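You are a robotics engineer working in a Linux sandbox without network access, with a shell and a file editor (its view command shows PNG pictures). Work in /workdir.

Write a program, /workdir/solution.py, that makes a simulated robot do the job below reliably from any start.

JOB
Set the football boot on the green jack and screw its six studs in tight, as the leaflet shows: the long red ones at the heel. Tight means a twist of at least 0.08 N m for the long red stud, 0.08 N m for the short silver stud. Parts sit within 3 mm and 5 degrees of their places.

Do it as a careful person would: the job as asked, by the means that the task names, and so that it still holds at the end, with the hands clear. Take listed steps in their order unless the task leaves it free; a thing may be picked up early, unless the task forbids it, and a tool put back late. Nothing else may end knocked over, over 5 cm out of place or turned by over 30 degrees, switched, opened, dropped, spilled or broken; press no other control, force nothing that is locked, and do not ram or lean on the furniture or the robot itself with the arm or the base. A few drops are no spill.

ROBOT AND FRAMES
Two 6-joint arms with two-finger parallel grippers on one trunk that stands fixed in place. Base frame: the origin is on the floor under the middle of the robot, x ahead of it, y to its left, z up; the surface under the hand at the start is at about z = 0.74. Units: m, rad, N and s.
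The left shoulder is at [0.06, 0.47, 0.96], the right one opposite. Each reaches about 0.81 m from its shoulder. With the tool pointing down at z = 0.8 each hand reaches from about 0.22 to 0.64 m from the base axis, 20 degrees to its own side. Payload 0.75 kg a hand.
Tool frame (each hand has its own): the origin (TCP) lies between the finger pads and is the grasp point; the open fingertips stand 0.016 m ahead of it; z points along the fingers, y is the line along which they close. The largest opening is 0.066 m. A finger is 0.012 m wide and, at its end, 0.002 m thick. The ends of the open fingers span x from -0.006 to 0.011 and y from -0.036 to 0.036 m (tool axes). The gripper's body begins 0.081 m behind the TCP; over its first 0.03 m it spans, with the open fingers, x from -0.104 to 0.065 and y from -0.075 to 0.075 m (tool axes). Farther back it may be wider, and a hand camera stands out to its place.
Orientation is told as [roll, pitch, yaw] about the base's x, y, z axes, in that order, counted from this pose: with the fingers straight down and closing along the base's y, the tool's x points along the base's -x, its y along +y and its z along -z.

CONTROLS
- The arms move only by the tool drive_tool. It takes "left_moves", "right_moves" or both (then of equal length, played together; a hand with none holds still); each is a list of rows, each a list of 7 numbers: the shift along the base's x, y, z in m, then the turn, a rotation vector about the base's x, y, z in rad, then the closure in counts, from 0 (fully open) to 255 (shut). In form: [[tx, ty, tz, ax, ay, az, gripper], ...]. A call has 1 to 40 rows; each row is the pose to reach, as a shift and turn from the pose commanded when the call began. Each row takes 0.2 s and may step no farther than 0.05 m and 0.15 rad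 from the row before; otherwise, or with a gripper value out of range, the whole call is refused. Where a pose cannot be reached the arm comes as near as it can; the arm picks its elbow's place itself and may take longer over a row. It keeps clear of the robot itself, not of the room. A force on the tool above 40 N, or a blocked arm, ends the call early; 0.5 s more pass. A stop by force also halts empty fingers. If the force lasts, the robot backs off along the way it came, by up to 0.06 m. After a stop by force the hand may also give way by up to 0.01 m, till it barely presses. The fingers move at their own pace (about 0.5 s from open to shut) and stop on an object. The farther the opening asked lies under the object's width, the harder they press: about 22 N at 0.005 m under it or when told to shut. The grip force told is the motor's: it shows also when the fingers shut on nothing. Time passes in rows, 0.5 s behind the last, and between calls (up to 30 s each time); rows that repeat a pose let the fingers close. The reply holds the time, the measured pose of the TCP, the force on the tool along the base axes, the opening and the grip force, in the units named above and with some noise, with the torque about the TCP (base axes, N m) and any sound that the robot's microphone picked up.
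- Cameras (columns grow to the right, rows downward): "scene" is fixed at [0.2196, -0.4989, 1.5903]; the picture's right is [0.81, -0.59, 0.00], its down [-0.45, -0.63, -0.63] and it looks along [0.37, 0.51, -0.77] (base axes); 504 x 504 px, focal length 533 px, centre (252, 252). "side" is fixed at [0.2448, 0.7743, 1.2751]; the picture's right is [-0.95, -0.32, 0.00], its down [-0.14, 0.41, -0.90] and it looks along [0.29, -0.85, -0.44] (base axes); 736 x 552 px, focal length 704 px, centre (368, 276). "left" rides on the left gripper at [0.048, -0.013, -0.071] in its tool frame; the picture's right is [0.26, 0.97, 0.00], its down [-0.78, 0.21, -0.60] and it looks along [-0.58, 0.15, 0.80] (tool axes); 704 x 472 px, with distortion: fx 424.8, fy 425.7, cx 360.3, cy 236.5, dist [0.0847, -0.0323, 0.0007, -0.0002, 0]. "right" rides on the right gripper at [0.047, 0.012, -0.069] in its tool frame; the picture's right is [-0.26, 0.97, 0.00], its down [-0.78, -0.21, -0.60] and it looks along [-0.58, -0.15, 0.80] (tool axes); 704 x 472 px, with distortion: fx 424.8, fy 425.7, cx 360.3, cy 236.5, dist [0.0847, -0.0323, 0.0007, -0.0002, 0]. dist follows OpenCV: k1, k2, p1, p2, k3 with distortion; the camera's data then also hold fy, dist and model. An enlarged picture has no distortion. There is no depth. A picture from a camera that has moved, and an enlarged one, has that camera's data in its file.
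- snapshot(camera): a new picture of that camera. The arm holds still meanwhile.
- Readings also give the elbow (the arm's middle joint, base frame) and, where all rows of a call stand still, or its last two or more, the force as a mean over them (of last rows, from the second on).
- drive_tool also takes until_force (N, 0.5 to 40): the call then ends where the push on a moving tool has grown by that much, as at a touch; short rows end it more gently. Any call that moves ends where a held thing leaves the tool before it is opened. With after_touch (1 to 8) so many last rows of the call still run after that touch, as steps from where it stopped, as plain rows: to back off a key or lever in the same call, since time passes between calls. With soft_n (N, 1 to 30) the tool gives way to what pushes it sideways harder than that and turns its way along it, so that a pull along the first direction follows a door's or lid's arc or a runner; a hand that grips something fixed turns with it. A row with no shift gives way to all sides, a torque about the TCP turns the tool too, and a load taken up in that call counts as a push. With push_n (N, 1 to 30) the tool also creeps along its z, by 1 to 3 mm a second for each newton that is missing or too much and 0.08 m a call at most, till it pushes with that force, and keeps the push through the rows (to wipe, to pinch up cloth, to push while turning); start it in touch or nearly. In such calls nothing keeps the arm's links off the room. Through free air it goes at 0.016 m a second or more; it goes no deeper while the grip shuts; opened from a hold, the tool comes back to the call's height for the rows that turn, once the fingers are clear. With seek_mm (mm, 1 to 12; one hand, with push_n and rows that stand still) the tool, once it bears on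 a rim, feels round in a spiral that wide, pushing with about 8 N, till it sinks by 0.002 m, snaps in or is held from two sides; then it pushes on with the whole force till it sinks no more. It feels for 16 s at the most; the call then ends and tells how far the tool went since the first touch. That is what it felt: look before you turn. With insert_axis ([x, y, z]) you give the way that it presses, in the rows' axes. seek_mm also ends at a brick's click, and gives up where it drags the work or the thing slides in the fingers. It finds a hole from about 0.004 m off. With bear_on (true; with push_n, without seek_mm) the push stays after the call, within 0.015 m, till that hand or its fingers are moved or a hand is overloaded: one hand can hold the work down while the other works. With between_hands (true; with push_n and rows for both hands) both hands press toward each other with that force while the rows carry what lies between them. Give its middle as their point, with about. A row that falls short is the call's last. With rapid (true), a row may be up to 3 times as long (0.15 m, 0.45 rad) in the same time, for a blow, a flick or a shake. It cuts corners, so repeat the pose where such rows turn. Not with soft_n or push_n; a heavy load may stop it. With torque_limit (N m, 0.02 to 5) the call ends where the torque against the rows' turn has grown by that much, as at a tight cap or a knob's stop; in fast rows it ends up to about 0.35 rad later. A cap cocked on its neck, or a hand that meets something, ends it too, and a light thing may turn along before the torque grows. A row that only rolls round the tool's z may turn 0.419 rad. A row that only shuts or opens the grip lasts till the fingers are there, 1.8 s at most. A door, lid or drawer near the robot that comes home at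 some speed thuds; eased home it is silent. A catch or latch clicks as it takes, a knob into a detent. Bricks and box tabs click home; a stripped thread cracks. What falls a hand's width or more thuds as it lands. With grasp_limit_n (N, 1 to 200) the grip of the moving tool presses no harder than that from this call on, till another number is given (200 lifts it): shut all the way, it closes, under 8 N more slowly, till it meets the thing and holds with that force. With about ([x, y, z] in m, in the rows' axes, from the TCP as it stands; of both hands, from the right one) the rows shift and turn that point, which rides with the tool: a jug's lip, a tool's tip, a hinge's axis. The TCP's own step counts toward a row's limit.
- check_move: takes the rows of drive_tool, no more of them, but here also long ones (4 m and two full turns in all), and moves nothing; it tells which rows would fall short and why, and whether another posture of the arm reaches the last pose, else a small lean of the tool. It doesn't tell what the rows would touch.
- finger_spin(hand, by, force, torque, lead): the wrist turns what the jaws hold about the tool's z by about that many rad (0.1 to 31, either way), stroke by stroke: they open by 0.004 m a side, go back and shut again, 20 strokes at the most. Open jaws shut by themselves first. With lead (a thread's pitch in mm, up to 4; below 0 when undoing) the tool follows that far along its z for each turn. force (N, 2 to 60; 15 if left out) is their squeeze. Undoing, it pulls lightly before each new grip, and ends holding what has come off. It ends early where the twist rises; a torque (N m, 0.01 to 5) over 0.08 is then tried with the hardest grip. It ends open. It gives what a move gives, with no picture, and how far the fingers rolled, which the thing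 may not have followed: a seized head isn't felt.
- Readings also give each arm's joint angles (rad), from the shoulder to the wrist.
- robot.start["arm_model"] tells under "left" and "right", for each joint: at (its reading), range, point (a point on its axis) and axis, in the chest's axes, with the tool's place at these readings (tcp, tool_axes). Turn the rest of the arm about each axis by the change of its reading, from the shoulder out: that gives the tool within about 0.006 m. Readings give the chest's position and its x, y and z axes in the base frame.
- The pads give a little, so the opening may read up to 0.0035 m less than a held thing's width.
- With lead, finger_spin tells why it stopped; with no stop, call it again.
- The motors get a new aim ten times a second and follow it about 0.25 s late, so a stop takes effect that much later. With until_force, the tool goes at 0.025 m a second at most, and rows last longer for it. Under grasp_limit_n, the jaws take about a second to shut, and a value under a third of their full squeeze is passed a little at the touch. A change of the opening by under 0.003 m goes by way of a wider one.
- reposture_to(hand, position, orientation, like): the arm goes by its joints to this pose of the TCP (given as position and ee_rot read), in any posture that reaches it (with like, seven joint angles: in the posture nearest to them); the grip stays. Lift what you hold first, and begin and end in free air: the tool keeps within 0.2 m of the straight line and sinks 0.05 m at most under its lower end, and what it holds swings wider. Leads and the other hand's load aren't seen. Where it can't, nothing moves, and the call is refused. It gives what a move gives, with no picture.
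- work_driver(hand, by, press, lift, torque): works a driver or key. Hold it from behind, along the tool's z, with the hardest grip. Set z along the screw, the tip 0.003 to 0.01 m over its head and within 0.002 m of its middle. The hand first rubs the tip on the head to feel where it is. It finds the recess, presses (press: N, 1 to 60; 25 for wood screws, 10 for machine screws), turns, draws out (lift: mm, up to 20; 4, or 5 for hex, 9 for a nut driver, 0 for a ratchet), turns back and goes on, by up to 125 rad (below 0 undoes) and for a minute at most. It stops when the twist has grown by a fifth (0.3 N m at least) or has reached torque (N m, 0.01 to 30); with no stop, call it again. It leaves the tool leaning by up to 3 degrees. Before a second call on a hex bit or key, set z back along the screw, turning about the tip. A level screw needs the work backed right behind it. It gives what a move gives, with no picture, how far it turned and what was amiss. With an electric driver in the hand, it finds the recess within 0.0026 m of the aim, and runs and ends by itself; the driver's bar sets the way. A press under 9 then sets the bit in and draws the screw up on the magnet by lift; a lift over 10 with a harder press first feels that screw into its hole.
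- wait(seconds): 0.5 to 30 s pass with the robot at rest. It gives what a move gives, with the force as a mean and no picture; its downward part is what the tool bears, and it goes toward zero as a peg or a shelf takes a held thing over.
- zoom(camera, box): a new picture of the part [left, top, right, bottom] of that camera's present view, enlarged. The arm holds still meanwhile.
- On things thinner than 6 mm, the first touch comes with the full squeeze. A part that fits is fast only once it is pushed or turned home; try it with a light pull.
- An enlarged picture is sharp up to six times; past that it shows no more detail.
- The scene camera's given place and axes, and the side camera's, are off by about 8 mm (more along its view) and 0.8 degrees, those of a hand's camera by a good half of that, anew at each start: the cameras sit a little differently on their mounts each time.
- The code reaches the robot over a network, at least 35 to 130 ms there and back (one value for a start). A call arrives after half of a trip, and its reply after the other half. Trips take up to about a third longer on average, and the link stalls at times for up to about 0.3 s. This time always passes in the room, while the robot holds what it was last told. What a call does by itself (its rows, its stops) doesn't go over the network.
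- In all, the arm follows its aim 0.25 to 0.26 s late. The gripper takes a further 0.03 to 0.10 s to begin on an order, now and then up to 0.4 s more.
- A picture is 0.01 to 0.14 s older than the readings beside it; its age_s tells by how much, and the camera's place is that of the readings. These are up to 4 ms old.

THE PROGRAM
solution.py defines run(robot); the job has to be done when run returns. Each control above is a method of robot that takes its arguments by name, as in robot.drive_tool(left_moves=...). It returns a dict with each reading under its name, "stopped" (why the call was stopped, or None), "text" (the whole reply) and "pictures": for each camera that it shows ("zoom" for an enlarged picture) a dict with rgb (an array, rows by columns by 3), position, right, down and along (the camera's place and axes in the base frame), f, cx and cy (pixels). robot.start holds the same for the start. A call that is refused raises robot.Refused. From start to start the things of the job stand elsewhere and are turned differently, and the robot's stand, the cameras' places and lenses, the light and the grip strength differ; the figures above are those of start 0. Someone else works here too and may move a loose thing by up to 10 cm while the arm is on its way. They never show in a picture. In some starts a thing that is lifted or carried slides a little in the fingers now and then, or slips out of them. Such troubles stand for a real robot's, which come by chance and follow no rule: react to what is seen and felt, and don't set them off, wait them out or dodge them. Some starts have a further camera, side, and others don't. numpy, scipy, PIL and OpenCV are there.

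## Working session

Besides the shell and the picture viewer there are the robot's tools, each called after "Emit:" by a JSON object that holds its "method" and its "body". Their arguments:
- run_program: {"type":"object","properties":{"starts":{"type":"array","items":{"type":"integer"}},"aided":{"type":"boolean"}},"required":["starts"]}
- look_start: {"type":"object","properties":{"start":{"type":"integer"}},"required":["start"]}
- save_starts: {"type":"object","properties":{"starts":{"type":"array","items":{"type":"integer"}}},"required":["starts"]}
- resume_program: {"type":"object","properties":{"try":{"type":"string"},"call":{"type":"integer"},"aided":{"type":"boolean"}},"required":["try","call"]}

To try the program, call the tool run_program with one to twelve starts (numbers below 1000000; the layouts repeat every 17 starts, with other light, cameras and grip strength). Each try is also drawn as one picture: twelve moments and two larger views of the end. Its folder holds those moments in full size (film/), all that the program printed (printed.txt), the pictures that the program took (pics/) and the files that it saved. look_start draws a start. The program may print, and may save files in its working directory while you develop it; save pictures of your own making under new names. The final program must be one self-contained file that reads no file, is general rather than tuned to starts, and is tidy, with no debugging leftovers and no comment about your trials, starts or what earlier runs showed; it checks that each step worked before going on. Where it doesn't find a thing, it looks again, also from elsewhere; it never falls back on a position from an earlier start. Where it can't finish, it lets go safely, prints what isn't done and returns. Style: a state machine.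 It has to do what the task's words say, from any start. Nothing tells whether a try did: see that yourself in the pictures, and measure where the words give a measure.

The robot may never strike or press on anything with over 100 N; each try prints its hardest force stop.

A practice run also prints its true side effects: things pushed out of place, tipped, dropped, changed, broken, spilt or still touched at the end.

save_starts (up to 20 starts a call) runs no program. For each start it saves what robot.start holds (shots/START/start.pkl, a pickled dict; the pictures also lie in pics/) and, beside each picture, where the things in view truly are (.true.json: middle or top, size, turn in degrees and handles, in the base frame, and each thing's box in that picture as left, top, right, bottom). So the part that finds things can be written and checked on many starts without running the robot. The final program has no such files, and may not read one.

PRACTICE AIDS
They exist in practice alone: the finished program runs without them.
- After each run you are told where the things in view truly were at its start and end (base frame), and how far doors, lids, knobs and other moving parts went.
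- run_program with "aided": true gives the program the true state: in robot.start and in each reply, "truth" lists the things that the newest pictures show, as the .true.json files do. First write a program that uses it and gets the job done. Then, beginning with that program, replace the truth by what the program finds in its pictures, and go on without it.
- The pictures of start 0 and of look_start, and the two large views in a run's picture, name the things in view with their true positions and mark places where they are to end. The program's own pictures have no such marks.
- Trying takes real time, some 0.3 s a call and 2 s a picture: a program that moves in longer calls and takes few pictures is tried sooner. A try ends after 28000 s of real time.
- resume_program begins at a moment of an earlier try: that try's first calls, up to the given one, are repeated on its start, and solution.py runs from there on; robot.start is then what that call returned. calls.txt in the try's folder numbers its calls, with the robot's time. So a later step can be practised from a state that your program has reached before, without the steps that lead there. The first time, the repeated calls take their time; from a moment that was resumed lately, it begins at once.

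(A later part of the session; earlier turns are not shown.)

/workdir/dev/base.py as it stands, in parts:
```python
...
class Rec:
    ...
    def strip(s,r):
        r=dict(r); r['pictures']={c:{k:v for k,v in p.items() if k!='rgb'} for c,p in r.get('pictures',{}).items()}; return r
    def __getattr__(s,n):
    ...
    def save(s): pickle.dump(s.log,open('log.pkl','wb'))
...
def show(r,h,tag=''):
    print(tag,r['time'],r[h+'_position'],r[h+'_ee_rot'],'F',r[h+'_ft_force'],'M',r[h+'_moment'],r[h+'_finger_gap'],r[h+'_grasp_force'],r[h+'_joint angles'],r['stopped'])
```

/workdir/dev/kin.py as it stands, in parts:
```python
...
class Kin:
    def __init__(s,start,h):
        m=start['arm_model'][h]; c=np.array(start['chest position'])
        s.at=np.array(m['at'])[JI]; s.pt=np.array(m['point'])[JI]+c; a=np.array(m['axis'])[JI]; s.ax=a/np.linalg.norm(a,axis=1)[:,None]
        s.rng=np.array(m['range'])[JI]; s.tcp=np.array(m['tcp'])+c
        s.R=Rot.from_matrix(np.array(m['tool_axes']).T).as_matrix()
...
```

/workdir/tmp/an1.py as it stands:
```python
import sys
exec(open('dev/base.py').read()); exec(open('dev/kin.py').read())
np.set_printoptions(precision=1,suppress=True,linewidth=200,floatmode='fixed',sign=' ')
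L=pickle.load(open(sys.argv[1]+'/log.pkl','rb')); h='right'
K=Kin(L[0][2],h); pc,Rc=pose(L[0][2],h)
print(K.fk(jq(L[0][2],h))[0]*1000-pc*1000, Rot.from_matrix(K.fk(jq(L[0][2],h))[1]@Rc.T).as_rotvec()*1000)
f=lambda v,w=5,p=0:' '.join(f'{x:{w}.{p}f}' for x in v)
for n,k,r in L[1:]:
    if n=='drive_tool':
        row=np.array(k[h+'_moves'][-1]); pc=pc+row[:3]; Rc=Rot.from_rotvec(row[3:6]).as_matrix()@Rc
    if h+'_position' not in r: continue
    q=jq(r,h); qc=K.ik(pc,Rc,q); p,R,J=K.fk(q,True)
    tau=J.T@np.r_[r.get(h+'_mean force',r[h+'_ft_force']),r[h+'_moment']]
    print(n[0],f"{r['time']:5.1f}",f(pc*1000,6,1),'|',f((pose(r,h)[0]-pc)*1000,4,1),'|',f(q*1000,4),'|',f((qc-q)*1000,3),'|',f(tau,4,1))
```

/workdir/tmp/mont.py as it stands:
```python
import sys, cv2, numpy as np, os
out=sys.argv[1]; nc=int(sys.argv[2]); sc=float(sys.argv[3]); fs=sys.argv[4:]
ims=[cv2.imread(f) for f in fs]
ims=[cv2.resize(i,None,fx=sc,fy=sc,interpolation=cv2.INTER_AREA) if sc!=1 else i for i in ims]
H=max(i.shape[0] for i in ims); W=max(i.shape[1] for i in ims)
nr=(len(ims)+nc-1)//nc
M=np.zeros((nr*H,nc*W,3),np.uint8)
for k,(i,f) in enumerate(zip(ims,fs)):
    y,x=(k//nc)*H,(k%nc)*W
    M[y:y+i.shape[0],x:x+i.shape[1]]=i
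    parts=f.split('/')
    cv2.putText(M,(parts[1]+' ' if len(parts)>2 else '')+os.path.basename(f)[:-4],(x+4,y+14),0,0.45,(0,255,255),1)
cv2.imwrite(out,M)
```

```bash
cd /workdir; python3 tmp/an1.py runs/005*
```

```text
[-0.1  0.0  0.4] [ 1.4 -0.5 -1.0]
d   2.8  500.0  -30.0  950.0 | -1.8 -0.5 -7.0 |  782  518 1410   35  442  -37 |   3  -7  -5 -34  -1  35 | -0.2 -0.3  1.9 -0.1  1.2 -0.1
w   3.9  500.0  -30.0  950.0 | -1.6 -0.4 -6.8 |  782  518 1410   35  440  -37 |   3  -7  -5 -34   1  35 |  0.4 -0.2  1.8 -0.0  1.2 -0.0
w   5.0  500.0  -30.0  950.0 | -1.4 -0.3 -6.7 |  782  518 1410   35  440  -37 |   3  -7  -5 -34   1  35 |  0.2 -0.0  1.7 -0.0  1.1 -0.0
w   6.2  500.0  -30.0  950.0 | -1.3 -0.2 -6.6 |  782  518 1408   35  440  -37 |   3  -7  -3 -34   1  35 |  0.3 -0.1  1.6  0.0  1.1  0.0
w   7.3  500.0  -30.0  950.0 | -1.3  0.0 -6.4 |  782  518 1408   37  440  -37 |   3  -7  -3 -36   1  35 |  0.2 -0.2  1.4 -0.0  1.0 -0.0
w   8.4  500.0  -30.0  950.0 | -1.2  0.0 -6.4 |  782  520 1408   37  440  -37 |   3  -9  -3 -36   1  35 |  0.1 -0.5  1.1 -0.0  0.8 -0.0
w   9.6  500.0  -30.0  950.0 | -1.1  0.1 -6.3 |  782  520 1407   37  440  -37 |   3  -9  -2 -36   1  35 |  0.3 -0.2  1.2  0.0  0.8 -0.0
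w  13.2  500.0  -30.0  950.0 | -0.5  0.2 -6.5 |  782  520 1407   37  440  -37 |   3  -9  -2 -36   1  35 |  0.2 -0.4  0.9 -0.0  0.6 -0.0
w  16.8  500.0  -30.0  950.0 | -0.3  0.3 -6.6 |  782  522 1405   37  438  -37 |   3 -11  -0 -36   3  35 |  0.2 -0.3  0.8 -0.0  0.6 -0.0
w  20.4  500.0  -30.0  950.0 | -0.1  0.3 -6.7 |  782  522 1405   37  438  -37 |   3 -11  -0 -36   3  35 |  0.3 -0.4  0.6 -0.0  0.5 -0.1
w  24.0  500.0  -30.0  950.0 |  0.1  0.4 -7.0 |  780  522 1405   37  438  -37 |   5 -11  -0 -36   3  35 |  0.2 -0.4  0.4 -0.0  0.4 -0.0
d  25.0  501.5  -30.0  950.0 | -1.3  0.6 -6.5 |  780  522 1403   37  438  -38 |   3  -7  -4 -33   6  31 |  0.4  0.2  2.0  0.0  1.1 -0.0
d  26.1  503.0  -30.0  950.0 | -2.3  0.5 -5.5 |  780  522 1400   40  442  -42 |   0  -4  -7 -32   4  31 |  0.3 -0.1  1.7 -0.0  0.9 -0.0
d  27.1  504.5  -30.0  950.0 | -3.3  0.0 -5.2 |  778  522 1398   44  443  -47 |   0  -0 -11 -33   6  31 |  0.2  0.4  2.1 -0.0  1.1 -0.0
d  28.1  506.0  -30.0  950.0 | -3.2  0.9 -5.0 |  777  527 1391   44  447  -47 |  -1  -2 -10 -29   4  26 |  0.6  0.3  1.9  0.0  1.0 -0.1
d  29.1  507.5  -30.0  950.0 | -2.3 -0.7 -3.9 |  771  529 1384   52  450  -58 |   3  -0  -9 -34   4  33 |  0.6 -0.4  1.8  0.0  1.0 -0.0
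d  30.2  509.0  -30.0  950.0 | -2.2  0.1 -4.1 |  770  534 1375   54  454  -61 |   2  -2  -7 -32   2  31 |  0.4  0.3  2.3  0.0  1.2 -0.0
d  31.2  510.5  -30.0  950.0 | -1.8 -0.7 -4.2 |  766  538 1370   58  456  -66 |   4  -2  -8 -33   3  32 |  0.4  0.5  2.1 -0.0  1.0 -0.0
d  32.2  512.0  -30.0  950.0 | -2.3 -0.6 -3.2 |  764  538 1367   61  459  -70 |   4   2 -11 -33   3  31 |  0.6  0.3  2.4  0.0  1.3 -0.0
d  33.2  513.5  -30.0  950.0 | -2.9 -1.1 -4.6 |  763  541 1365   63  459  -75 |   2   2 -15 -32   5  32 |  0.6 -0.2  1.7  0.0  1.0 -0.0
d  34.3  515.0  -30.0  950.0 | -2.8 -1.2 -3.5 |  761  543 1360   66  463  -79 |   2   4 -17 -32   4  32 |  0.3  0.3  2.4 -0.0  1.3 -0.0
d  35.3  516.5  -30.0  950.0 | -2.3 -1.9 -4.2 |  757  548 1354   73  463  -87 |   4   3 -17 -35   7  35 |  0.1  0.1  2.2 -0.0  1.2 -0.0
d  36.3  518.0  -30.0  950.0 | -2.7 -2.0 -5.0 |  756  552 1351   77  463  -91 |   3   2 -21 -36  10  35 |  0.1  0.2  2.4 -0.1  1.3 -0.1
d  37.4  519.5  -30.0  950.0 | -2.6 -1.2 -5.3 |  754  557 1340   77  469  -94 |   3   1 -16 -33   7  34 | -0.1  0.2  2.1 -0.1  1.1 -0.0
d  38.4  521.0  -30.0  950.0 | -3.0 -1.2 -5.1 |  752  560 1335   80  471  -96 |   3   2 -18 -33   7  32 | -0.1 -0.1  2.0 -0.1  1.1 -0.0
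d  39.4  519.5  -30.0  950.0 | -1.4 -1.1 -5.0 |  752  560 1333   79  473  -96 |   5  -2  -9 -35   3  36 |  0.5  0.4  1.1  0.1  0.5  0.0
d  40.4  518.0  -30.0  950.0 |  0.2 -1.1 -5.1 |  752  560 1333   77  471  -94 |   7  -6  -3 -36   2  38 |  0.1 -0.7 -1.0  0.1 -0.3  0.1
d  41.4  516.5  -30.0  950.0 | -0.1 -2.1 -9.4 |  754  562 1344   73  468  -89 |   7 -11  -7 -35   2  37 | -0.5 -0.4 -1.6 -0.0 -0.8  0.0
d  42.5  515.0  -30.0  950.0 |  1.0 -1.8 -9.9 |  756  562 1346   72  464  -86 |   7 -15  -3 -38   3  39 |  0.0 -0.5 -1.8  0.1 -0.9  0.0
d  43.5  513.5  -30.0  950.0 |  0.8 -2.1 -12.6 |  757  562 1353   68  463  -84 |   8 -19  -3 -37   1  41 | -0.2  0.1 -1.6  0.0 -0.9  0.0
d  44.5  512.0  -30.0  950.0 |  1.0 -2.7 -15.0 |  757  560 1360   66  461  -80 |  11 -20  -4 -38   1  41 | -0.0  0.2 -1.9  0.0 -1.1  0.0
d  45.6  510.5  -30.0  950.0 |  0.3 -2.9 -18.3 |  761  560 1370   63  457  -75 |   9 -24  -8 -38   2  41 | -0.7  0.7 -2.0  0.0 -1.2  0.1
d  46.6  509.0  -30.0  950.0 |  0.8 -2.9 -18.1 |  763  559 1372   59  457  -72 |   9 -27  -4 -37  -1  42 | -0.2  0.6 -1.8  0.0 -1.1  0.0
d  47.6  507.5  -30.0  950.0 |  0.6 -2.3 -18.0 |  766  555 1377   56  456  -65 |   8 -26  -2 -38  -2  40 | -0.4  1.5 -1.6 -0.0 -1.1  0.0
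d  48.6  506.0  -30.0  950.0 |  1.0 -2.5 -18.5 |  768  553 1382   54  452  -63 |   8 -28  -1 -39  -1  42 |  0.1  0.7 -2.3  0.0 -1.4 -0.0
d  49.6  504.5  -30.0  950.0 |  0.0 -2.6 -17.5 |  770  546 1391   51  449  -58 |   8 -24  -4 -40  -0  42 | -0.4  0.9 -1.5 -0.0 -1.0  0.0
d  50.7  503.0  -30.0  950.0 |  0.8 -1.9 -17.8 |  773  546 1393   47  449  -52 |   7 -28  -0 -39  -3  41 | -0.4  1.5 -1.0 -0.0 -0.7  0.0
d  51.7  501.5  -30.0  950.0 |  1.0 -2.1 -17.6 |  775  543 1398   44  447  -49 |   8 -28   1 -40  -3  42 | -0.6  0.7 -2.1 -0.0 -1.3  0.0
d  52.8  500.0  -30.0  950.0 |  0.1 -1.3 -18.1 |  778  539 1405   37  443  -38 |   7 -28  -0 -36  -2  36 | -0.7  1.0 -1.8 -0.0 -1.1  0.0
d  53.8  500.0  -28.5  950.0 | -0.8 -1.8 -17.8 |  782  539 1405   31  443  -33 |   5 -24  -6 -34   1  36 | -0.6  1.3 -0.4 -0.0 -0.4  0.0
d  54.8  500.0  -27.0  950.0 | -0.8 -3.2 -17.4 |  782  539 1405   30  443  -30 |   7 -21 -12 -37   3  38 | -0.3  2.2  1.6 -0.0  0.5  0.0
d  56.0  500.0  -25.5  950.0 | -1.6 -3.8 -16.9 |  784  538 1403   26  443  -26 |   7 -16 -16 -36   6  38 | -0.7  1.6  1.2 -0.1  0.3  0.0
d  57.0  500.0  -24.0  950.0 | -0.8 -4.4 -14.7 |  785  538 1398   24  443  -24 |   9 -13 -17 -38   8  41 |  0.1  1.0  1.3  0.1  0.5  0.0
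d  58.0  500.0  -22.5  950.0 | -0.8 -3.8 -11.7 |  787  538 1389   19  449  -17 |   9  -9 -14 -36   5  39 | -0.5  1.1  1.6 -0.1  0.7  0.0
d  59.0  500.0  -21.0  950.0 | -1.1 -4.0 -10.6 |  791  538 1388   17  449  -12 |   7  -6 -20 -37   7  38 |  0.1  1.2  2.2  0.1  1.0  0.1
d  60.1  500.0  -19.5  950.0 | -0.4 -3.6 -6.8 |  792  538 1379   14  452   -7 |   8  -2 -17 -38   7  38 | -0.2  0.6  2.1  0.0  1.1  0.0
d  61.1  500.0  -18.0  950.0 |  0.7 -3.8 -5.2 |  792  539 1370   12  454   -7 |  10   1 -14 -39   8  42 | -0.1  0.3  2.3  0.1  1.2  0.1
d  62.1  500.0  -16.5  950.0 |  0.8 -4.1 -4.1 |  794  541 1363    9  457   -2 |  10   2 -13 -39   7  41 | -0.6 -0.2  1.4 -0.1  0.8  0.0
d  63.2  500.0  -15.0  950.0 |  0.2 -4.3 -4.1 |  796  545 1360    5  459    2 |  10   2 -17 -38   8  42 | -0.7  0.3  2.1  0.0  1.1  0.1
d  64.2  500.0  -13.5  950.0 |  0.2 -4.3 -3.8 |  799  546 1354    2  461    5 |  10   5 -17 -38   9  43 | -0.1  0.6  2.2  0.1  1.2  0.1
d  65.2  500.0  -12.0  950.0 |  0.2 -4.4 -4.7 |  801  550 1349   -2  463   10 |  10   4 -19 -37  10  42 | -0.3  0.3  2.2 -0.0  1.2  0.0
d  66.3  500.0  -10.5  950.0 | -0.5 -3.1 -4.6 |  806  557 1339   -9  468   19 |   7   1 -15 -33   8  37 |  0.1  0.2  2.1  0.0  1.2  0.0
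d  67.3  500.0   -9.0  950.0 | -0.9 -3.0 -5.1 |  808  560 1335  -12  469   26 |   7   2 -18 -33   9  34 |  0.1 -0.1  1.9  0.1  1.1  0.0
d  68.3  500.0  -10.5  950.0 | -0.9 -1.5 -4.9 |  808  560 1333  -12  471   26 |   5  -2  -9 -30   5  30 |  0.5  0.0  0.9  0.1  0.5 -0.0
d  69.4  500.0  -12.0  950.0 | -1.0  0.2 -5.0 |  808  560 1333  -10  471   24 |   3  -6  -3 -29   2  28 | -0.0 -0.6 -0.5 -0.0 -0.2 -0.0
d  70.4  500.0  -13.5  950.0 | -2.0  0.6 -8.2 |  808  560 1342   -7  466   19 |   1  -9  -5 -29   4  29 |  0.2 -0.7 -1.4 -0.0 -0.6 -0.0
d  71.4  500.0  -15.0  950.0 | -1.5  1.0 -8.9 |  805  560 1344   -3  466   14 |   1 -13  -1 -30   1  30 | -0.0 -0.8 -1.8 -0.1 -0.8 -0.0
d  72.5  500.0  -16.5  950.0 | -1.4  0.6 -11.6 |  803  560 1351    0  463    9 |   1 -17  -1 -30   1  30 | -0.2 -0.1 -1.8 -0.1 -1.0 -0.1
d  73.5  500.0  -18.0  950.0 | -1.5 -0.4 -14.9 |  799  560 1361    7  459    2 |   3 -20  -5 -34   3  33 |  0.1  0.5 -1.7 -0.0 -1.0 -0.1
d  74.5  500.0  -19.5  950.0 | -1.9  0.2 -16.6 |  798  560 1367    9  456    0 |   2 -24  -5 -33   3  31 |  0.2  0.0 -2.3 -0.0 -1.3 -0.0
d  75.6  500.0  -21.0  950.0 | -1.5 -0.7 -19.2 |  794  559 1375   14  452   -7 |   4 -27  -7 -34   4  33 |  0.4  0.6 -2.2 -0.0 -1.3 -0.1
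d  76.6  500.0  -22.5  950.0 | -1.2 -0.9 -18.8 |  792  555 1379   19  452  -14 |   4 -26  -4 -36   2  36 |  0.0  1.3 -1.8 -0.1 -1.2 -0.1
d  77.6  500.0  -24.0  950.0 | -1.7 -0.8 -18.5 |  791  552 1388   21  449  -17 |   3 -27  -7 -35   2  34 |  0.5  0.8 -2.1  0.0 -1.3 -0.0
d  78.7  500.0  -25.5  950.0 | -1.1 -0.1 -18.3 |  787  550 1388   26  449  -24 |   4 -28  -1 -36  -0  36 |  0.4  1.6 -1.3  0.0 -1.0 -0.0
d  79.7  500.0  -27.0  950.0 | -1.2 -0.3 -17.9 |  785  546 1393   30  449  -30 |   4 -28  -0 -37  -3  38 |  0.1  0.8 -1.6 -0.0 -1.0 -0.0
d  80.7  500.0  -28.5  950.0 | -1.5  0.2 -18.3 |  785  543 1400   31  445  -31 |   2 -28  -1 -34  -1  34 | -0.2  1.1 -1.9 -0.1 -1.2 -0.1
d  81.8  500.0  -30.0  950.0 | -1.2  0.3 -17.7 |  782  539 1405   35  443  -35 |   3 -28  -0 -34  -2  33 |  0.6  1.2 -1.8  0.1 -1.2 -0.0
d  82.8  500.0  -30.0  951.5 | -1.6  0.1 -17.9 |  782  536 1405   35  443  -35 |   3 -27  -3 -34   2  33 |  0.0  1.4 -1.4  0.0 -1.1  0.0
d  83.8  500.0  -30.0  953.0 | -1.6  0.1 -18.7 |  782  534 1405   35  445  -37 |   3 -26  -5 -34   4  35 |  0.2  2.3 -0.3  0.1 -0.7  0.1
d  84.8  500.0  -30.0  954.5 | -2.2 -0.8 -20.5 |  782  534 1405   33  450  -37 |   3 -28  -7 -32   3  35 | -0.5  2.3  0.7 -0.0 -0.1  0.0
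d  85.8  500.0  -30.0  956.0 | -2.0 -0.6 -20.5 |  782  532 1405   33  450  -37 |   3 -28 -10 -32   8  35 |  0.0  2.5  0.1  0.0 -0.5  0.0
d  86.9  500.0  -30.0  957.5 | -2.4 -0.9 -21.7 |  782  531 1405   33  456  -37 |   3 -29 -12 -32   6  35 | -0.2  2.4  0.4  0.0 -0.3  0.1
d  87.9  500.0  -30.0  959.0 | -2.5 -1.2 -20.9 |  782  527 1405   33  457  -37 |   3 -26 -15 -32   9  35 | -0.0  1.7 -0.1  0.0 -0.4  0.0
d  88.9  500.0  -30.0  960.5 | -2.6 -1.2 -21.7 |  782  525 1403   35  463  -37 |   3 -26 -15 -34   7  35 |  0.7  2.7  1.6  0.0  0.4 -0.0
d  90.0  500.0  -30.0  962.0 | -2.6 -1.3 -22.8 |  782  525 1401   35  464  -37 |   3 -27 -15 -34  10  35 | -0.5  2.7  1.6 -0.1  0.3  0.0
d  91.0  500.0  -30.0  963.5 | -2.9 -1.5 -24.0 |  782  525 1400   33  468  -35 |   3 -29 -17 -32  10  33 | -0.2  2.7  1.3  0.1  0.1  0.1
d  92.0  500.0  -30.0  965.0 | -2.5 -1.4 -23.0 |  782  522 1396   31  475  -35 |   3 -28 -16 -30   7  33 |  0.0  2.9  1.5  0.0  0.3  0.0
d  93.0  500.0  -30.0  966.5 | -2.7 -1.5 -24.2 |  782  522 1395   31  476  -35 |   3 -29 -17 -30  10  33 |  0.4  2.7  1.1  0.1  0.1 -0.0
d  94.1  500.0  -30.0  968.0 | -2.7 -1.3 -23.6 |  782  520 1391   33  483  -35 |   3 -29 -16 -32   8  33 |  0.5  2.7  1.2  0.0  0.1 -0.0
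d  95.1  500.0  -30.0  969.5 | -2.5 -1.1 -24.1 |  782  518 1389   33  485  -35 |   3 -28 -16 -32  10  33 | -0.2  2.3  1.1 -0.1  0.1 -0.0
d  96.1  500.0  -30.0  971.0 | -2.1 -0.9 -23.1 |  782  517 1384   33  492  -35 |   3 -29 -14 -32   7  33 | -0.6  2.4  1.3 -0.1  0.2 -0.0
d  97.2  500.0  -30.0  969.5 | -2.0 -0.9 -20.9 |  782  517 1382   31  492  -33 |   3 -27  -9 -30   3  31 | -0.2  1.8  0.8 -0.0  0.1  0.0
d  98.2  500.0  -30.0  968.0 | -1.9 -0.8 -18.9 |  782  517 1382   31  492  -33 |   3 -26  -7 -30  -1  31 | -0.3  2.0 -0.3 -0.0 -0.4 -0.0
d  99.2  500.0  -30.0  966.5 | -1.3 -0.7 -16.9 |  782  517 1382   31  489  -33 |   3 -24  -4 -30  -3  31 | -0.6  1.1 -0.8 -0.1 -0.6 -0.0
d 100.2  500.0  -30.0  965.0 | -0.9 -0.5 -15.3 |  782  517 1386   30  482  -33 |   3 -23  -6 -29   0  31 |  0.2  0.5 -1.8 -0.0 -1.1 -0.0
d 101.3  500.0  -30.0  963.5 | -1.0 -0.3 -13.5 |  782  515 1386   33  480  -35 |   3 -19  -3 -32  -2  33 |  0.1  1.4  0.6 -0.0  0.2 -0.0
d 102.3  500.0  -30.0  962.0 | -1.0  0.3 -11.8 |  782  515 1388   33  473  -35 |   3 -17  -2 -32   1  33 |  0.6  0.3 -1.5  0.0 -0.8 -0.1
d 103.3  500.0  -30.0  960.5 | -0.9  0.2 -10.3 |  782  515 1388   35  471  -35 |   3 -16   0 -34  -1  33 |  0.4 -0.3 -1.2  0.0 -0.6 -0.0
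d 104.4  500.0  -30.0  959.0 | -0.3  0.9 -8.4 |  782  515 1389   35  466  -37 |   3 -14   1 -34  -0  35 |  0.7 -0.7 -1.7  0.1 -0.8 -0.0
d 105.4  500.0  -30.0  957.5 | -0.4  0.3 -7.9 |  782  515 1395   35  461  -37 |   3 -13  -2 -34   1  35 |  0.0 -0.2 -1.4 -0.1 -0.7 -0.1
d 106.5  500.0  -30.0  956.0 | -1.0 -0.1 -8.2 |  782  515 1398   37  456  -38 |   3 -11  -3 -36   2  36 |  0.3 -0.9 -2.1 -0.0 -0.9 -0.1
d 107.5  500.0  -30.0  954.5 | -0.8  0.0 -6.6 |  782  515 1400   37  454  -37 |   3  -9  -2 -36  -1  35 |  0.2 -0.9 -1.5 -0.0 -0.6 -0.1
d 108.5  500.0  -30.0  953.0 | -1.0 -0.1 -6.2 |  782  515 1403   37  449  -38 |   3  -7  -3 -36   0  36 | -0.2 -0.7 -0.8 -0.1 -0.2 -0.0
d 109.5  500.0  -30.0  951.5 | -0.6  0.1 -4.4 |  780  515 1403   37  445  -38 |   5  -6  -1 -36   0  36 |  0.4 -0.8 -0.9 -0.0 -0.3 -0.1
d 110.6  500.0  -30.0  950.0 | -0.3  0.2 -2.7 |  780  515 1405   37  442  -38 |   5  -4  -0 -36  -1  36 |  0.7 -1.6 -1.5  0.1 -0.5  0.0
w 114.2  500.0  -30.0  950.0 | -0.5  0.2 -3.4 |  780  517 1405   37  440  -38 |   5  -6  -0 -36   1  36 |  0.0 -1.1 -1.1  0.0 -0.4  0.0
w 117.8  500.0  -30.0  950.0 | -0.3 -0.2 -4.2 |  780  517 1407   37  440  -38 |   5  -6  -2 -36   1  36 |  0.0 -0.9 -0.8  0.0 -0.2  0.0
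w 121.4  500.0  -30.0  950.0 | -0.7 -0.4 -4.8 |  780  517 1408   37  440  -38 |   5  -6  -3 -36   1  36 | -0.0 -0.7 -0.6 -0.0 -0.2 -0.0
w 125.0  500.0  -30.0  950.0 | -0.8 -0.5 -5.3 |  780  517 1408   37  440  -38 |   5  -6  -3 -36   1  36 | -0.1 -0.6 -0.5  0.0 -0.2  0.0
d 126.2  500.0  -30.0  950.0 | -2.5 -0.6 -4.1 |  731  522 1395  374  492 -494 |   4  -2  -5 -36  -9  34 |  0.8  0.2  2.1 -0.0  1.1 -0.0
d 127.5  500.0  -30.0  950.0 | -1.8 -2.1 -3.6 |  682  546 1351  588  606 -824 |   7  -0  -6 -22 -15  19 |  1.2 -0.0  1.9 -0.1  1.3  0.0
d 128.8  500.0  -30.0  950.0 | -1.7 -2.1 -3.5 |  644  592 1274  698  750 -1045 |   4  -3  -4 -10 -14   5 |  1.2  0.2  2.1 -0.2  1.4 -0.0
d 130.0  500.0  -30.0  950.0 | -0.4 -0.1 -17.9 |  684  579 1339  593  606 -831 |   5 -33   6 -27 -15  26 | -1.1  1.2 -1.8  0.1 -1.5  0.0
d 131.2  500.0  -30.0  950.0 |  0.7 -1.1 -18.8 |  728  552 1388  375  487 -499 |   7 -32   2 -37  -4  39 | -0.7  1.3 -1.6  0.0 -1.2  0.0
d 132.4  500.0  -30.0  950.0 | -0.7 -0.7 -18.0 |  778  539 1407   45  440  -47 |   7 -28  -2 -44   1  45 | -0.2  0.7 -2.0  0.0 -1.2  0.0
d 133.6  500.0  -30.0  950.0 | -1.1 -2.7 -17.3 |  829  539 1401 -309  476  428 |   5 -19 -11 -28   7  28 |  0.1  2.0  1.5  0.1  0.4  0.0
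d 134.9  500.0  -30.0  950.0 | -0.8 -1.2 -3.2 |  876  543 1358 -550  578  785 |   5   3 -12 -15  12  17 | -1.0 -0.0  2.2  0.2  1.4  0.0
d 136.1  500.0  -30.0  950.0 | -1.1 -2.4 -4.2 |  918  583 1293 -686  717 1035 |   4   5 -22  -2  18   3 | -0.2 -0.7  1.2  0.2  1.0  0.0
d 137.3  500.0  -30.0  950.0 | -0.1 -2.0 -18.2 |  876  569 1356 -560  579  796 |   5 -23 -10  -5  11   6 |  1.1  0.9 -2.1 -0.1 -1.5  0.0
d 138.5  500.0  -30.0  950.0 |  0.2 -1.8 -18.2 |  829  545 1401 -326  468  445 |   5 -25 -11 -11  15  11 | -0.0  1.0 -2.0 -0.2 -1.2 -0.1
d 139.7  500.0  -30.0  950.0 | -0.6 -1.3 -18.5 |  780  539 1408   31  440  -30 |   5 -28  -3 -30   1  28 | -0.7  0.9 -1.8 -0.1 -1.2  0.0
```

```bash
cd /workdir; cat > dev/cam.py <<'EOF'
def proj(p,X):
    d=np.asarray(X)-p['position']; z=d@p['along']
    x=(d@p['right'])/z; y=(d@p['down'])/z
    if 'dist' in p:
        k1,k2,p1,p2,k3=p['dist']; r=x*x+y*y; s=1+k1*r+k2*r*r
        x,y=x*s+2*p1*x*y+p2*(r+2*x*x), y*s+p1*(r+2*y*y)+2*p2*x*y
    return np.stack([p['cx']+p['f']*x,p['cy']+p.get('fy',p['f'])*y],-1)
EOF
cat dev/base.py dev/kin.py dev/cam.py > solution.py; cat >> solution.py <<'EOF'
def run(robot):
    rb=Rec(robot)
    try:
        T={t['name']:t for t in robot.start['truth']}
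        b=np.array(T['football boot']['centre']); s=np.array(T['stud block']['centre'])
        for h,sg in (('left',1),('right',-1)):
            r=rb.reposture_to(hand=h,position=[0.3,0.25*sg,0.97],orientation=[0,0,-sg*0.7]); show(r,h)
        for c in ('scene','side'):
            p=robot.start['pictures'][c]; H,W=p['rgb'].shape[:2]
            for X,rad in ((b,0.135),([0.575,-0.02,0.79],0.145),(s,0.09)):
                u,v=proj(p,X); k=rad*p['f']/((X-p['position'])@p['along'])
                kx=k*W/H*(0.9 if W>H else 1); ky=kx*H/W
                u=np.clip(u,kx,W-kx); v=np.clip(v,ky,H-ky)
                rb.zoom(camera=c,box=[int(u-kx),int(v-ky),int(u+kx),int(v+ky)])
    finally:
        rb.save()
EOF
```

```text
(no output)
```

Emit:
{"method": "run_program", "body": {"starts": [1,3,5,7,13,15], "aided": true}}

```text
start 1: the program ran to its end; ended at 4 s after 8 calls; force stops 0; side effects: none; picture: runs/006_start1/film.png
truly, at the start (base frame, m): football boot middle [0.615, 0.272, 0.816], turned 162.0 degrees; long red stud middle [0.462, -0.308, 0.767], turned -79.0 degrees; long red stud middle [0.491, -0.2, 0.767], turned -79.0 degrees; short silver stud middle [0.442, -0.21, 0.764], turned -79.0 degrees; short silver stud middle [0.452, -0.259, 0.764], turned -79.0 degrees; short silver stud middle [0.501, -0.249, 0.764], turned -79.0 degrees; short silver stud middle [0.511, -0.298, 0.764], turned -79.0 degrees; stud block middle [0.477, -0.254, 0.75], turned -79.0 degrees
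truly, at the end (base frame, m): football boot middle [0.615, 0.272, 0.816], turned 162.0 degrees; long red stud middle [0.462, -0.308, 0.767], turned -79.0 degrees; long red stud middle [0.491, -0.2, 0.767], turned -79.0 degrees; short silver stud middle [0.442, -0.21, 0.764], turned -79.0 degrees; short silver stud middle [0.452, -0.259, 0.764], turned -79.0 degrees; short silver stud middle [0.501, -0.249, 0.764], turned -79.0 degrees; short silver stud middle [0.511, -0.298, 0.764], turned -79.0 degrees; stud block middle [0.477, -0.254, 0.75], turned -79.0 degrees; carrying board middle [0.615, 0.271, 0.787], turned 162.0 degrees
 1.7 [0.2996, 0.2496, 0.9634] [0.0, 0.023, -0.696] F [5.3, -4.6, 1.0] M [0.17, 0.11, -0.04] 0.066 0.2 [0.742, -0.042, 0.0, 1.95, 0.002, 1.257, 0.044] None
 3.1 [0.2992, -0.2501, 0.963] [-0.004, 0.028, 0.7] F [5.2, 4.7, 0.3] M [-0.16, 0.09, -0.02] 0.066 0.1 [0.745, -0.04, 0.0, 1.95, -0.002, 1.262, 0.045] None

start 3: the program ran to its end; ended at 4 s after 8 calls; force stops 0; side effects: none; picture: runs/006_start3/film.png
truly, at the start (base frame, m): football boot middle [0.534, 0.265, 0.816], turned -147.0 degrees; long red stud middle [0.44, -0.292, 0.767], turned -111.0 degrees; long red stud middle [0.522, -0.216, 0.767], turned -111.0 degrees; short silver stud middle [0.475, -0.198, 0.764], turned -111.0 degrees; short silver stud middle [0.458, -0.245, 0.764], turned -111.0 degrees; short silver stud middle [0.504, -0.263, 0.764], turned -111.0 degrees; short silver stud middle [0.487, -0.31, 0.764], turned -111.0 degrees; stud block middle [0.481, -0.254, 0.75], turned -111.0 degrees; carrying board middle [0.534, 0.265, 0.787], turned -147.0 degrees
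truly, at the end (base frame, m): football boot middle [0.534, 0.265, 0.816], turned -147.0 degrees; long red stud middle [0.44, -0.292, 0.767], turned -111.0 degrees; long red stud middle [0.522, -0.216, 0.767], turned -111.0 degrees; short silver stud middle [0.475, -0.198, 0.764], turned -111.0 degrees; short silver stud middle [0.458, -0.245, 0.764], turned -111.0 degrees; short silver stud middle [0.504, -0.263, 0.764], turned -111.0 degrees; short silver stud middle [0.487, -0.31, 0.764], turned -111.0 degrees; stud block middle [0.481, -0.254, 0.75], turned -111.0 degrees; carrying board middle [0.534, 0.265, 0.787], turned -147.0 degrees
 2.1 [0.2992, 0.2495, 0.963] [0.002, 0.021, -0.695] F [5.3, -6.4, 0.1] M [0.12, 0.1, -0.04] 0.066 0.1 [0.745, -0.044, 0.0, 1.953, 0.0, 1.253, 0.049] None
 3.5 [0.3001, -0.2511, 0.9627] [-0.004, 0.029, 0.691] F [4.6, 4.0, 0.3] M [-0.03, 0.14, 0.01] 0.066 0.1 [0.742, -0.038, 0.0, 1.948, -0.002, 1.262, 0.051] None

start 5: the program ran to its end; ended at 4 s after 8 calls; force stops 0; side effects: none; picture: runs/006_start5/film.png
truly, at the start (base frame, m): football boot middle [0.602, 0.336, 0.816], turned -164.0 degrees; long red stud middle [0.455, -0.283, 0.767], turned -124.0 degrees; long red stud middle [0.552, -0.228, 0.767], turned -124.0 degrees; short silver stud middle [0.511, -0.2, 0.764], turned -124.0 degrees; short silver stud middle [0.483, -0.242, 0.764], turned -124.0 degrees; short silver stud middle [0.525, -0.269, 0.764], turned -124.0 degrees; short silver stud middle [0.497, -0.311, 0.764], turned -124.0 degrees; stud block middle [0.504, -0.255, 0.75], turned -124.0 degrees
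truly, at the end (base frame, m): football boot middle [0.602, 0.336, 0.816], turned -164.0 degrees; long red stud middle [0.455, -0.283, 0.767], turned -124.0 degrees; long red stud middle [0.552, -0.228, 0.767], turned -124.0 degrees; short silver stud middle [0.511, -0.2, 0.764], turned -124.0 degrees; short silver stud middle [0.483, -0.242, 0.764], turned -124.0 degrees; short silver stud middle [0.525, -0.269, 0.764], turned -124.0 degrees; short silver stud middle [0.497, -0.311, 0.764], turned -124.0 degrees; stud block middle [0.504, -0.255, 0.75], turned -124.0 degrees; carrying board middle [0.602, 0.336, 0.787], turned -164.0 degrees
 1.8 [0.2991, 0.2495, 0.963] [-0.002, 0.021, -0.702] F [5.6, -4.3, 1.1] M [0.15, 0.1, 0.01] 0.066 0.1 [0.744, -0.042, 0.0, 1.951, 0.002, 1.255, 0.042] None
 3.2 [0.3002, -0.2504, 0.9634] [-0.003, 0.024, 0.69] F [4.2, 4.4, -0.2] M [-0.06, 0.21, -0.01] 0.066 0.1 [0.742, -0.042, 0.0, 1.948, -0.002, 1.258, 0.051] None

start 7: the program ran to its end; ended at 3 s after 8 calls; force stops 0; side effects: none; picture: runs/006_start7/film.png
truly, at the start (base frame, m): football boot middle [0.612, 0.259, 0.816], turned -167.0 degrees; long red stud middle [0.511, -0.374, 0.767], turned -78.0 degrees; long red stud middle [0.54, -0.266, 0.767], turned -78.0 degrees; short silver stud middle [0.491, -0.276, 0.764], turned -78.0 degrees; short silver stud middle [0.501, -0.325, 0.764], turned -78.0 degrees; short silver stud middle [0.55, -0.315, 0.764], turned -78.0 degrees; short silver stud middle [0.56, -0.364, 0.764], turned -78.0 degrees; stud block middle [0.526, -0.32, 0.75], turned -78.0 degrees
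truly, at the end (base frame, m): football boot middle [0.612, 0.259, 0.816], turned -167.0 degrees; long red stud middle [0.511, -0.374, 0.767], turned -78.0 degrees; long red stud middle [0.54, -0.266, 0.767], turned -78.0 degrees; short silver stud middle [0.491, -0.276, 0.764], turned -78.0 degrees; short silver stud middle [0.501, -0.325, 0.764], turned -78.0 degrees; short silver stud middle [0.55, -0.315, 0.764], turned -78.0 degrees; short silver stud middle [0.56, -0.364, 0.764], turned -78.0 degrees; stud block middle [0.526, -0.32, 0.75], turned -78.0 degrees; carrying board middle [0.612, 0.259, 0.787], turned -167.0 degrees
 1.8 [0.2994, 0.2504, 0.9625] [-0.002, 0.026, -0.7] F [5.8, -5.1, 0.3] M [0.18, 0.06, -0.02] 0.066 0.0 [0.74, -0.04, 0.0, 1.951, 0.003, 1.258, 0.038] None
 3.0 [0.3005, -0.2508, 0.9695] [0.0, 0.002, 0.689] F [0.3, 1.0, 3.2] M [-0.14, 0.07, 0.03] 0.066 0.0 [0.738, -0.061, 0.0, 1.951, 0.0, 1.257, 0.047] None

start 13: the program ran to its end; ended at 4 s after 8 calls; force stops 0; side effects: none; picture: runs/006_start13/film.png
truly, at the start (base frame, m): football boot middle [0.604, 0.317, 0.816], turned -170.0 degrees; long red stud middle [0.543, -0.358, 0.767], turned -109.0 degrees; long red stud middle [0.623, -0.28, 0.767], turned -109.0 degrees; short silver stud middle [0.576, -0.264, 0.764], turned -109.0 degrees; short silver stud middle [0.56, -0.311, 0.764], turned -109.0 degrees; short silver stud middle [0.607, -0.327, 0.764], turned -109.0 degrees; short silver stud middle [0.591, -0.374, 0.764], turned -109.0 degrees; stud block middle [0.583, -0.319, 0.75], turned -109.0 degrees
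truly, at the end (base frame, m): football boot middle [0.604, 0.317, 0.816], turned -170.0 degrees; long red stud middle [0.543, -0.358, 0.767], turned -109.0 degrees; long red stud middle [0.623, -0.28, 0.767], turned -109.0 degrees; short silver stud middle [0.576, -0.264, 0.764], turned -109.0 degrees; short silver stud middle [0.56, -0.311, 0.764], turned -109.0 degrees; short silver stud middle [0.607, -0.327, 0.764], turned -109.0 degrees; short silver stud middle [0.591, -0.374, 0.764], turned -109.0 degrees; stud block middle [0.583, -0.319, 0.75], turned -109.0 degrees; carrying board middle [0.604, 0.317, 0.787], turned -170.0 degrees
 2.1 [0.2989, 0.2493, 0.9628] [0.0, 0.025, -0.701] F [5.3, -4.9, 1.0] M [0.15, 0.12, 0.02] 0.066 0.0 [0.745, -0.04, 0.0, 1.95, 0.0, 1.258, 0.044] None
 3.5 [0.3004, -0.2506, 0.9632] [-0.002, 0.031, 0.693] F [4.6, 4.4, 0.0] M [-0.1, 0.19, -0.04] 0.066 0.1 [0.74, -0.037, 0.0, 1.944, 0.0, 1.265, 0.047] None

start 15: the program ran to its end; ended at 4 s after 8 calls; force stops 0; side effects: none; picture: runs/006_start15/film.png
truly, at the start (base frame, m): football boot middle [0.615, 0.268, 0.816], turned 175.0 degrees; long red stud middle [0.5, -0.368, 0.767], turned -118.0 degrees; long red stud middle [0.591, -0.302, 0.767], turned -118.0 degrees; short silver stud middle [0.547, -0.279, 0.764], turned -118.0 degrees; short silver stud middle [0.524, -0.323, 0.764], turned -118.0 degrees; short silver stud middle [0.568, -0.347, 0.764], turned -118.0 degrees; short silver stud middle [0.545, -0.391, 0.764], turned -118.0 degrees; stud block middle [0.546, -0.335, 0.75], turned -118.0 degrees
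truly, at the end (base frame, m): football boot middle [0.615, 0.268, 0.816], turned 175.0 degrees; long red stud middle [0.5, -0.368, 0.767], turned -118.0 degrees; long red stud middle [0.591, -0.302, 0.767], turned -118.0 degrees; short silver stud middle [0.547, -0.279, 0.764], turned -118.0 degrees; short silver stud middle [0.524, -0.323, 0.764], turned -118.0 degrees; short silver stud middle [0.568, -0.347, 0.764], turned -118.0 degrees; short silver stud middle [0.545, -0.391, 0.764], turned -118.0 degrees; stud block middle [0.546, -0.335, 0.75], turned -118.0 degrees; carrying board middle [0.616, 0.268, 0.787], turned 175.0 degrees
 2.0 [0.2994, 0.2493, 0.9632] [0.002, 0.026, -0.697] F [6.1, -5.4, 1.3] M [0.11, 0.12, 0.02] 0.066 0.1 [0.745, -0.04, 0.0, 1.948, 0.0, 1.26, 0.047] None
 3.4 [0.3004, -0.251, 0.9623] [-0.002, 0.026, 0.691] F [6.3, 4.7, 0.3] M [-0.08, 0.09, 0.01] 0.066 0.0 [0.74, -0.038, 0.0, 1.95, 0.0, 1.258, 0.047] None
```

```bash
cd /workdir; python3 tmp/mont.py tmp/a.png 6 0.42 runs/00[6-9]*/pics/*zoom.png runs/01[01]*/pics/*zoom.png
```

```text
[ WARN:0@0.403] global loadsave.cpp:275 findDecoder imread_('runs/01[01]*/pics/*zoom.png'): can't open/read file: check file path/integrity
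Traceback (most recent call last):
  File "/workdir/tmp/mont.py", line 4, in <module>
    ims=[cv2.resize(i,None,fx=sc,fy=sc,interpolation=cv2.INTER_AREA) if sc!=1 else i for i in ims]
         ~~~~~~~~~~^^^^^^^^^^^^^^^^^^^^^^^^^^^^^^^^^^^^^^^^^^^^^^^^^
cv2.error: OpenCV(4.12.0) /io/opencv/modules/imgproc/src/resize.cpp:4208: error: (-215:Assertion failed) !ssize.empty() in function 'resize'
```

View /workdir/tmp/a.png

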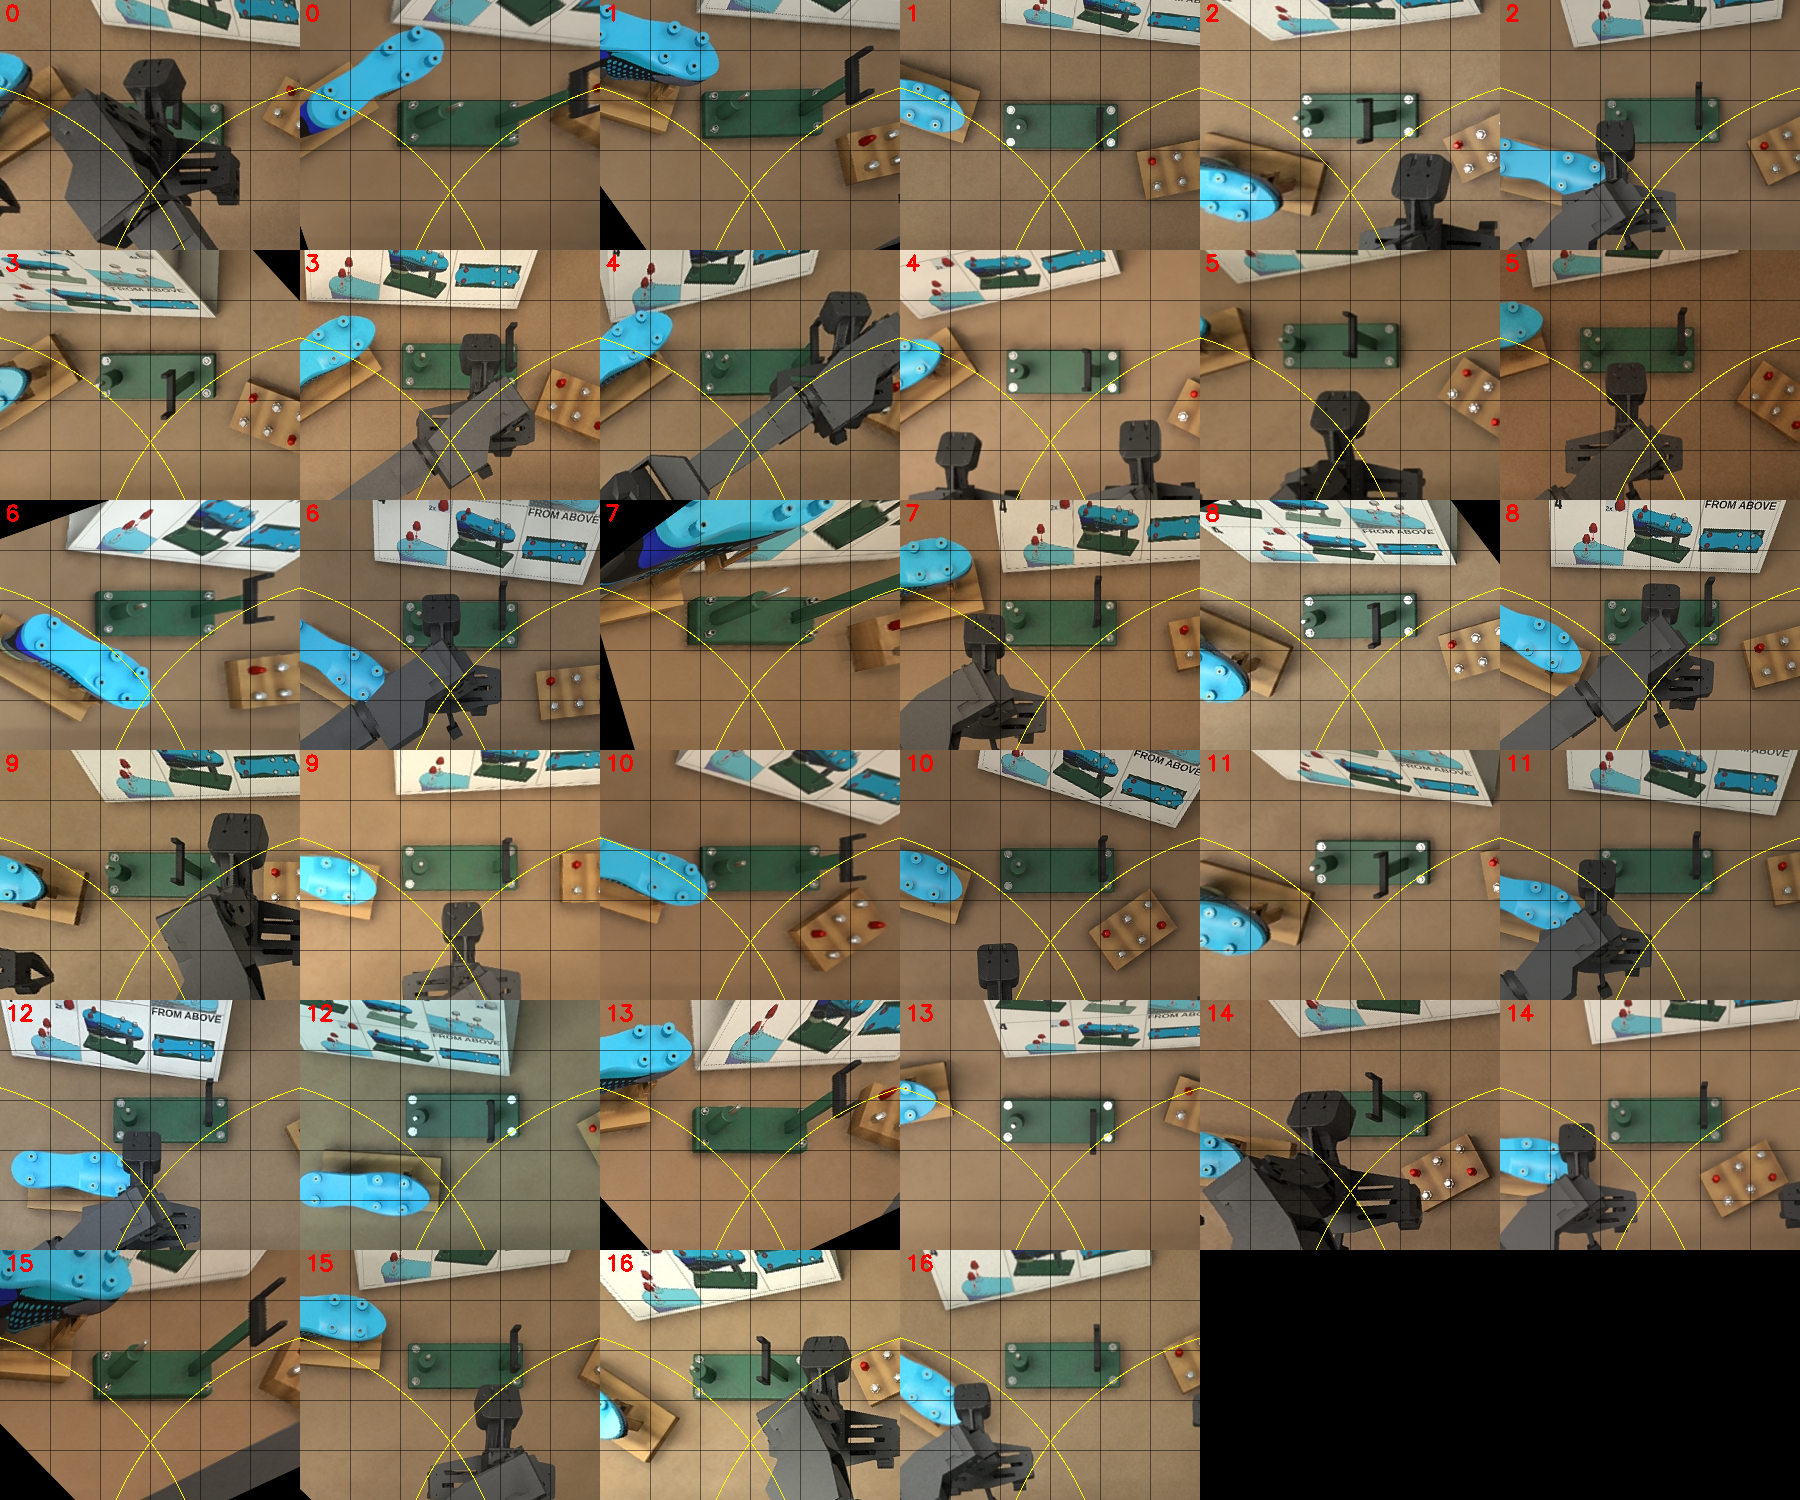

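```bash
cd /workdir
python3 tmp/mont.py tmp/a.png 6 0.36 runs/006*/pics/*zoom.png
```

```text
(no output)
```

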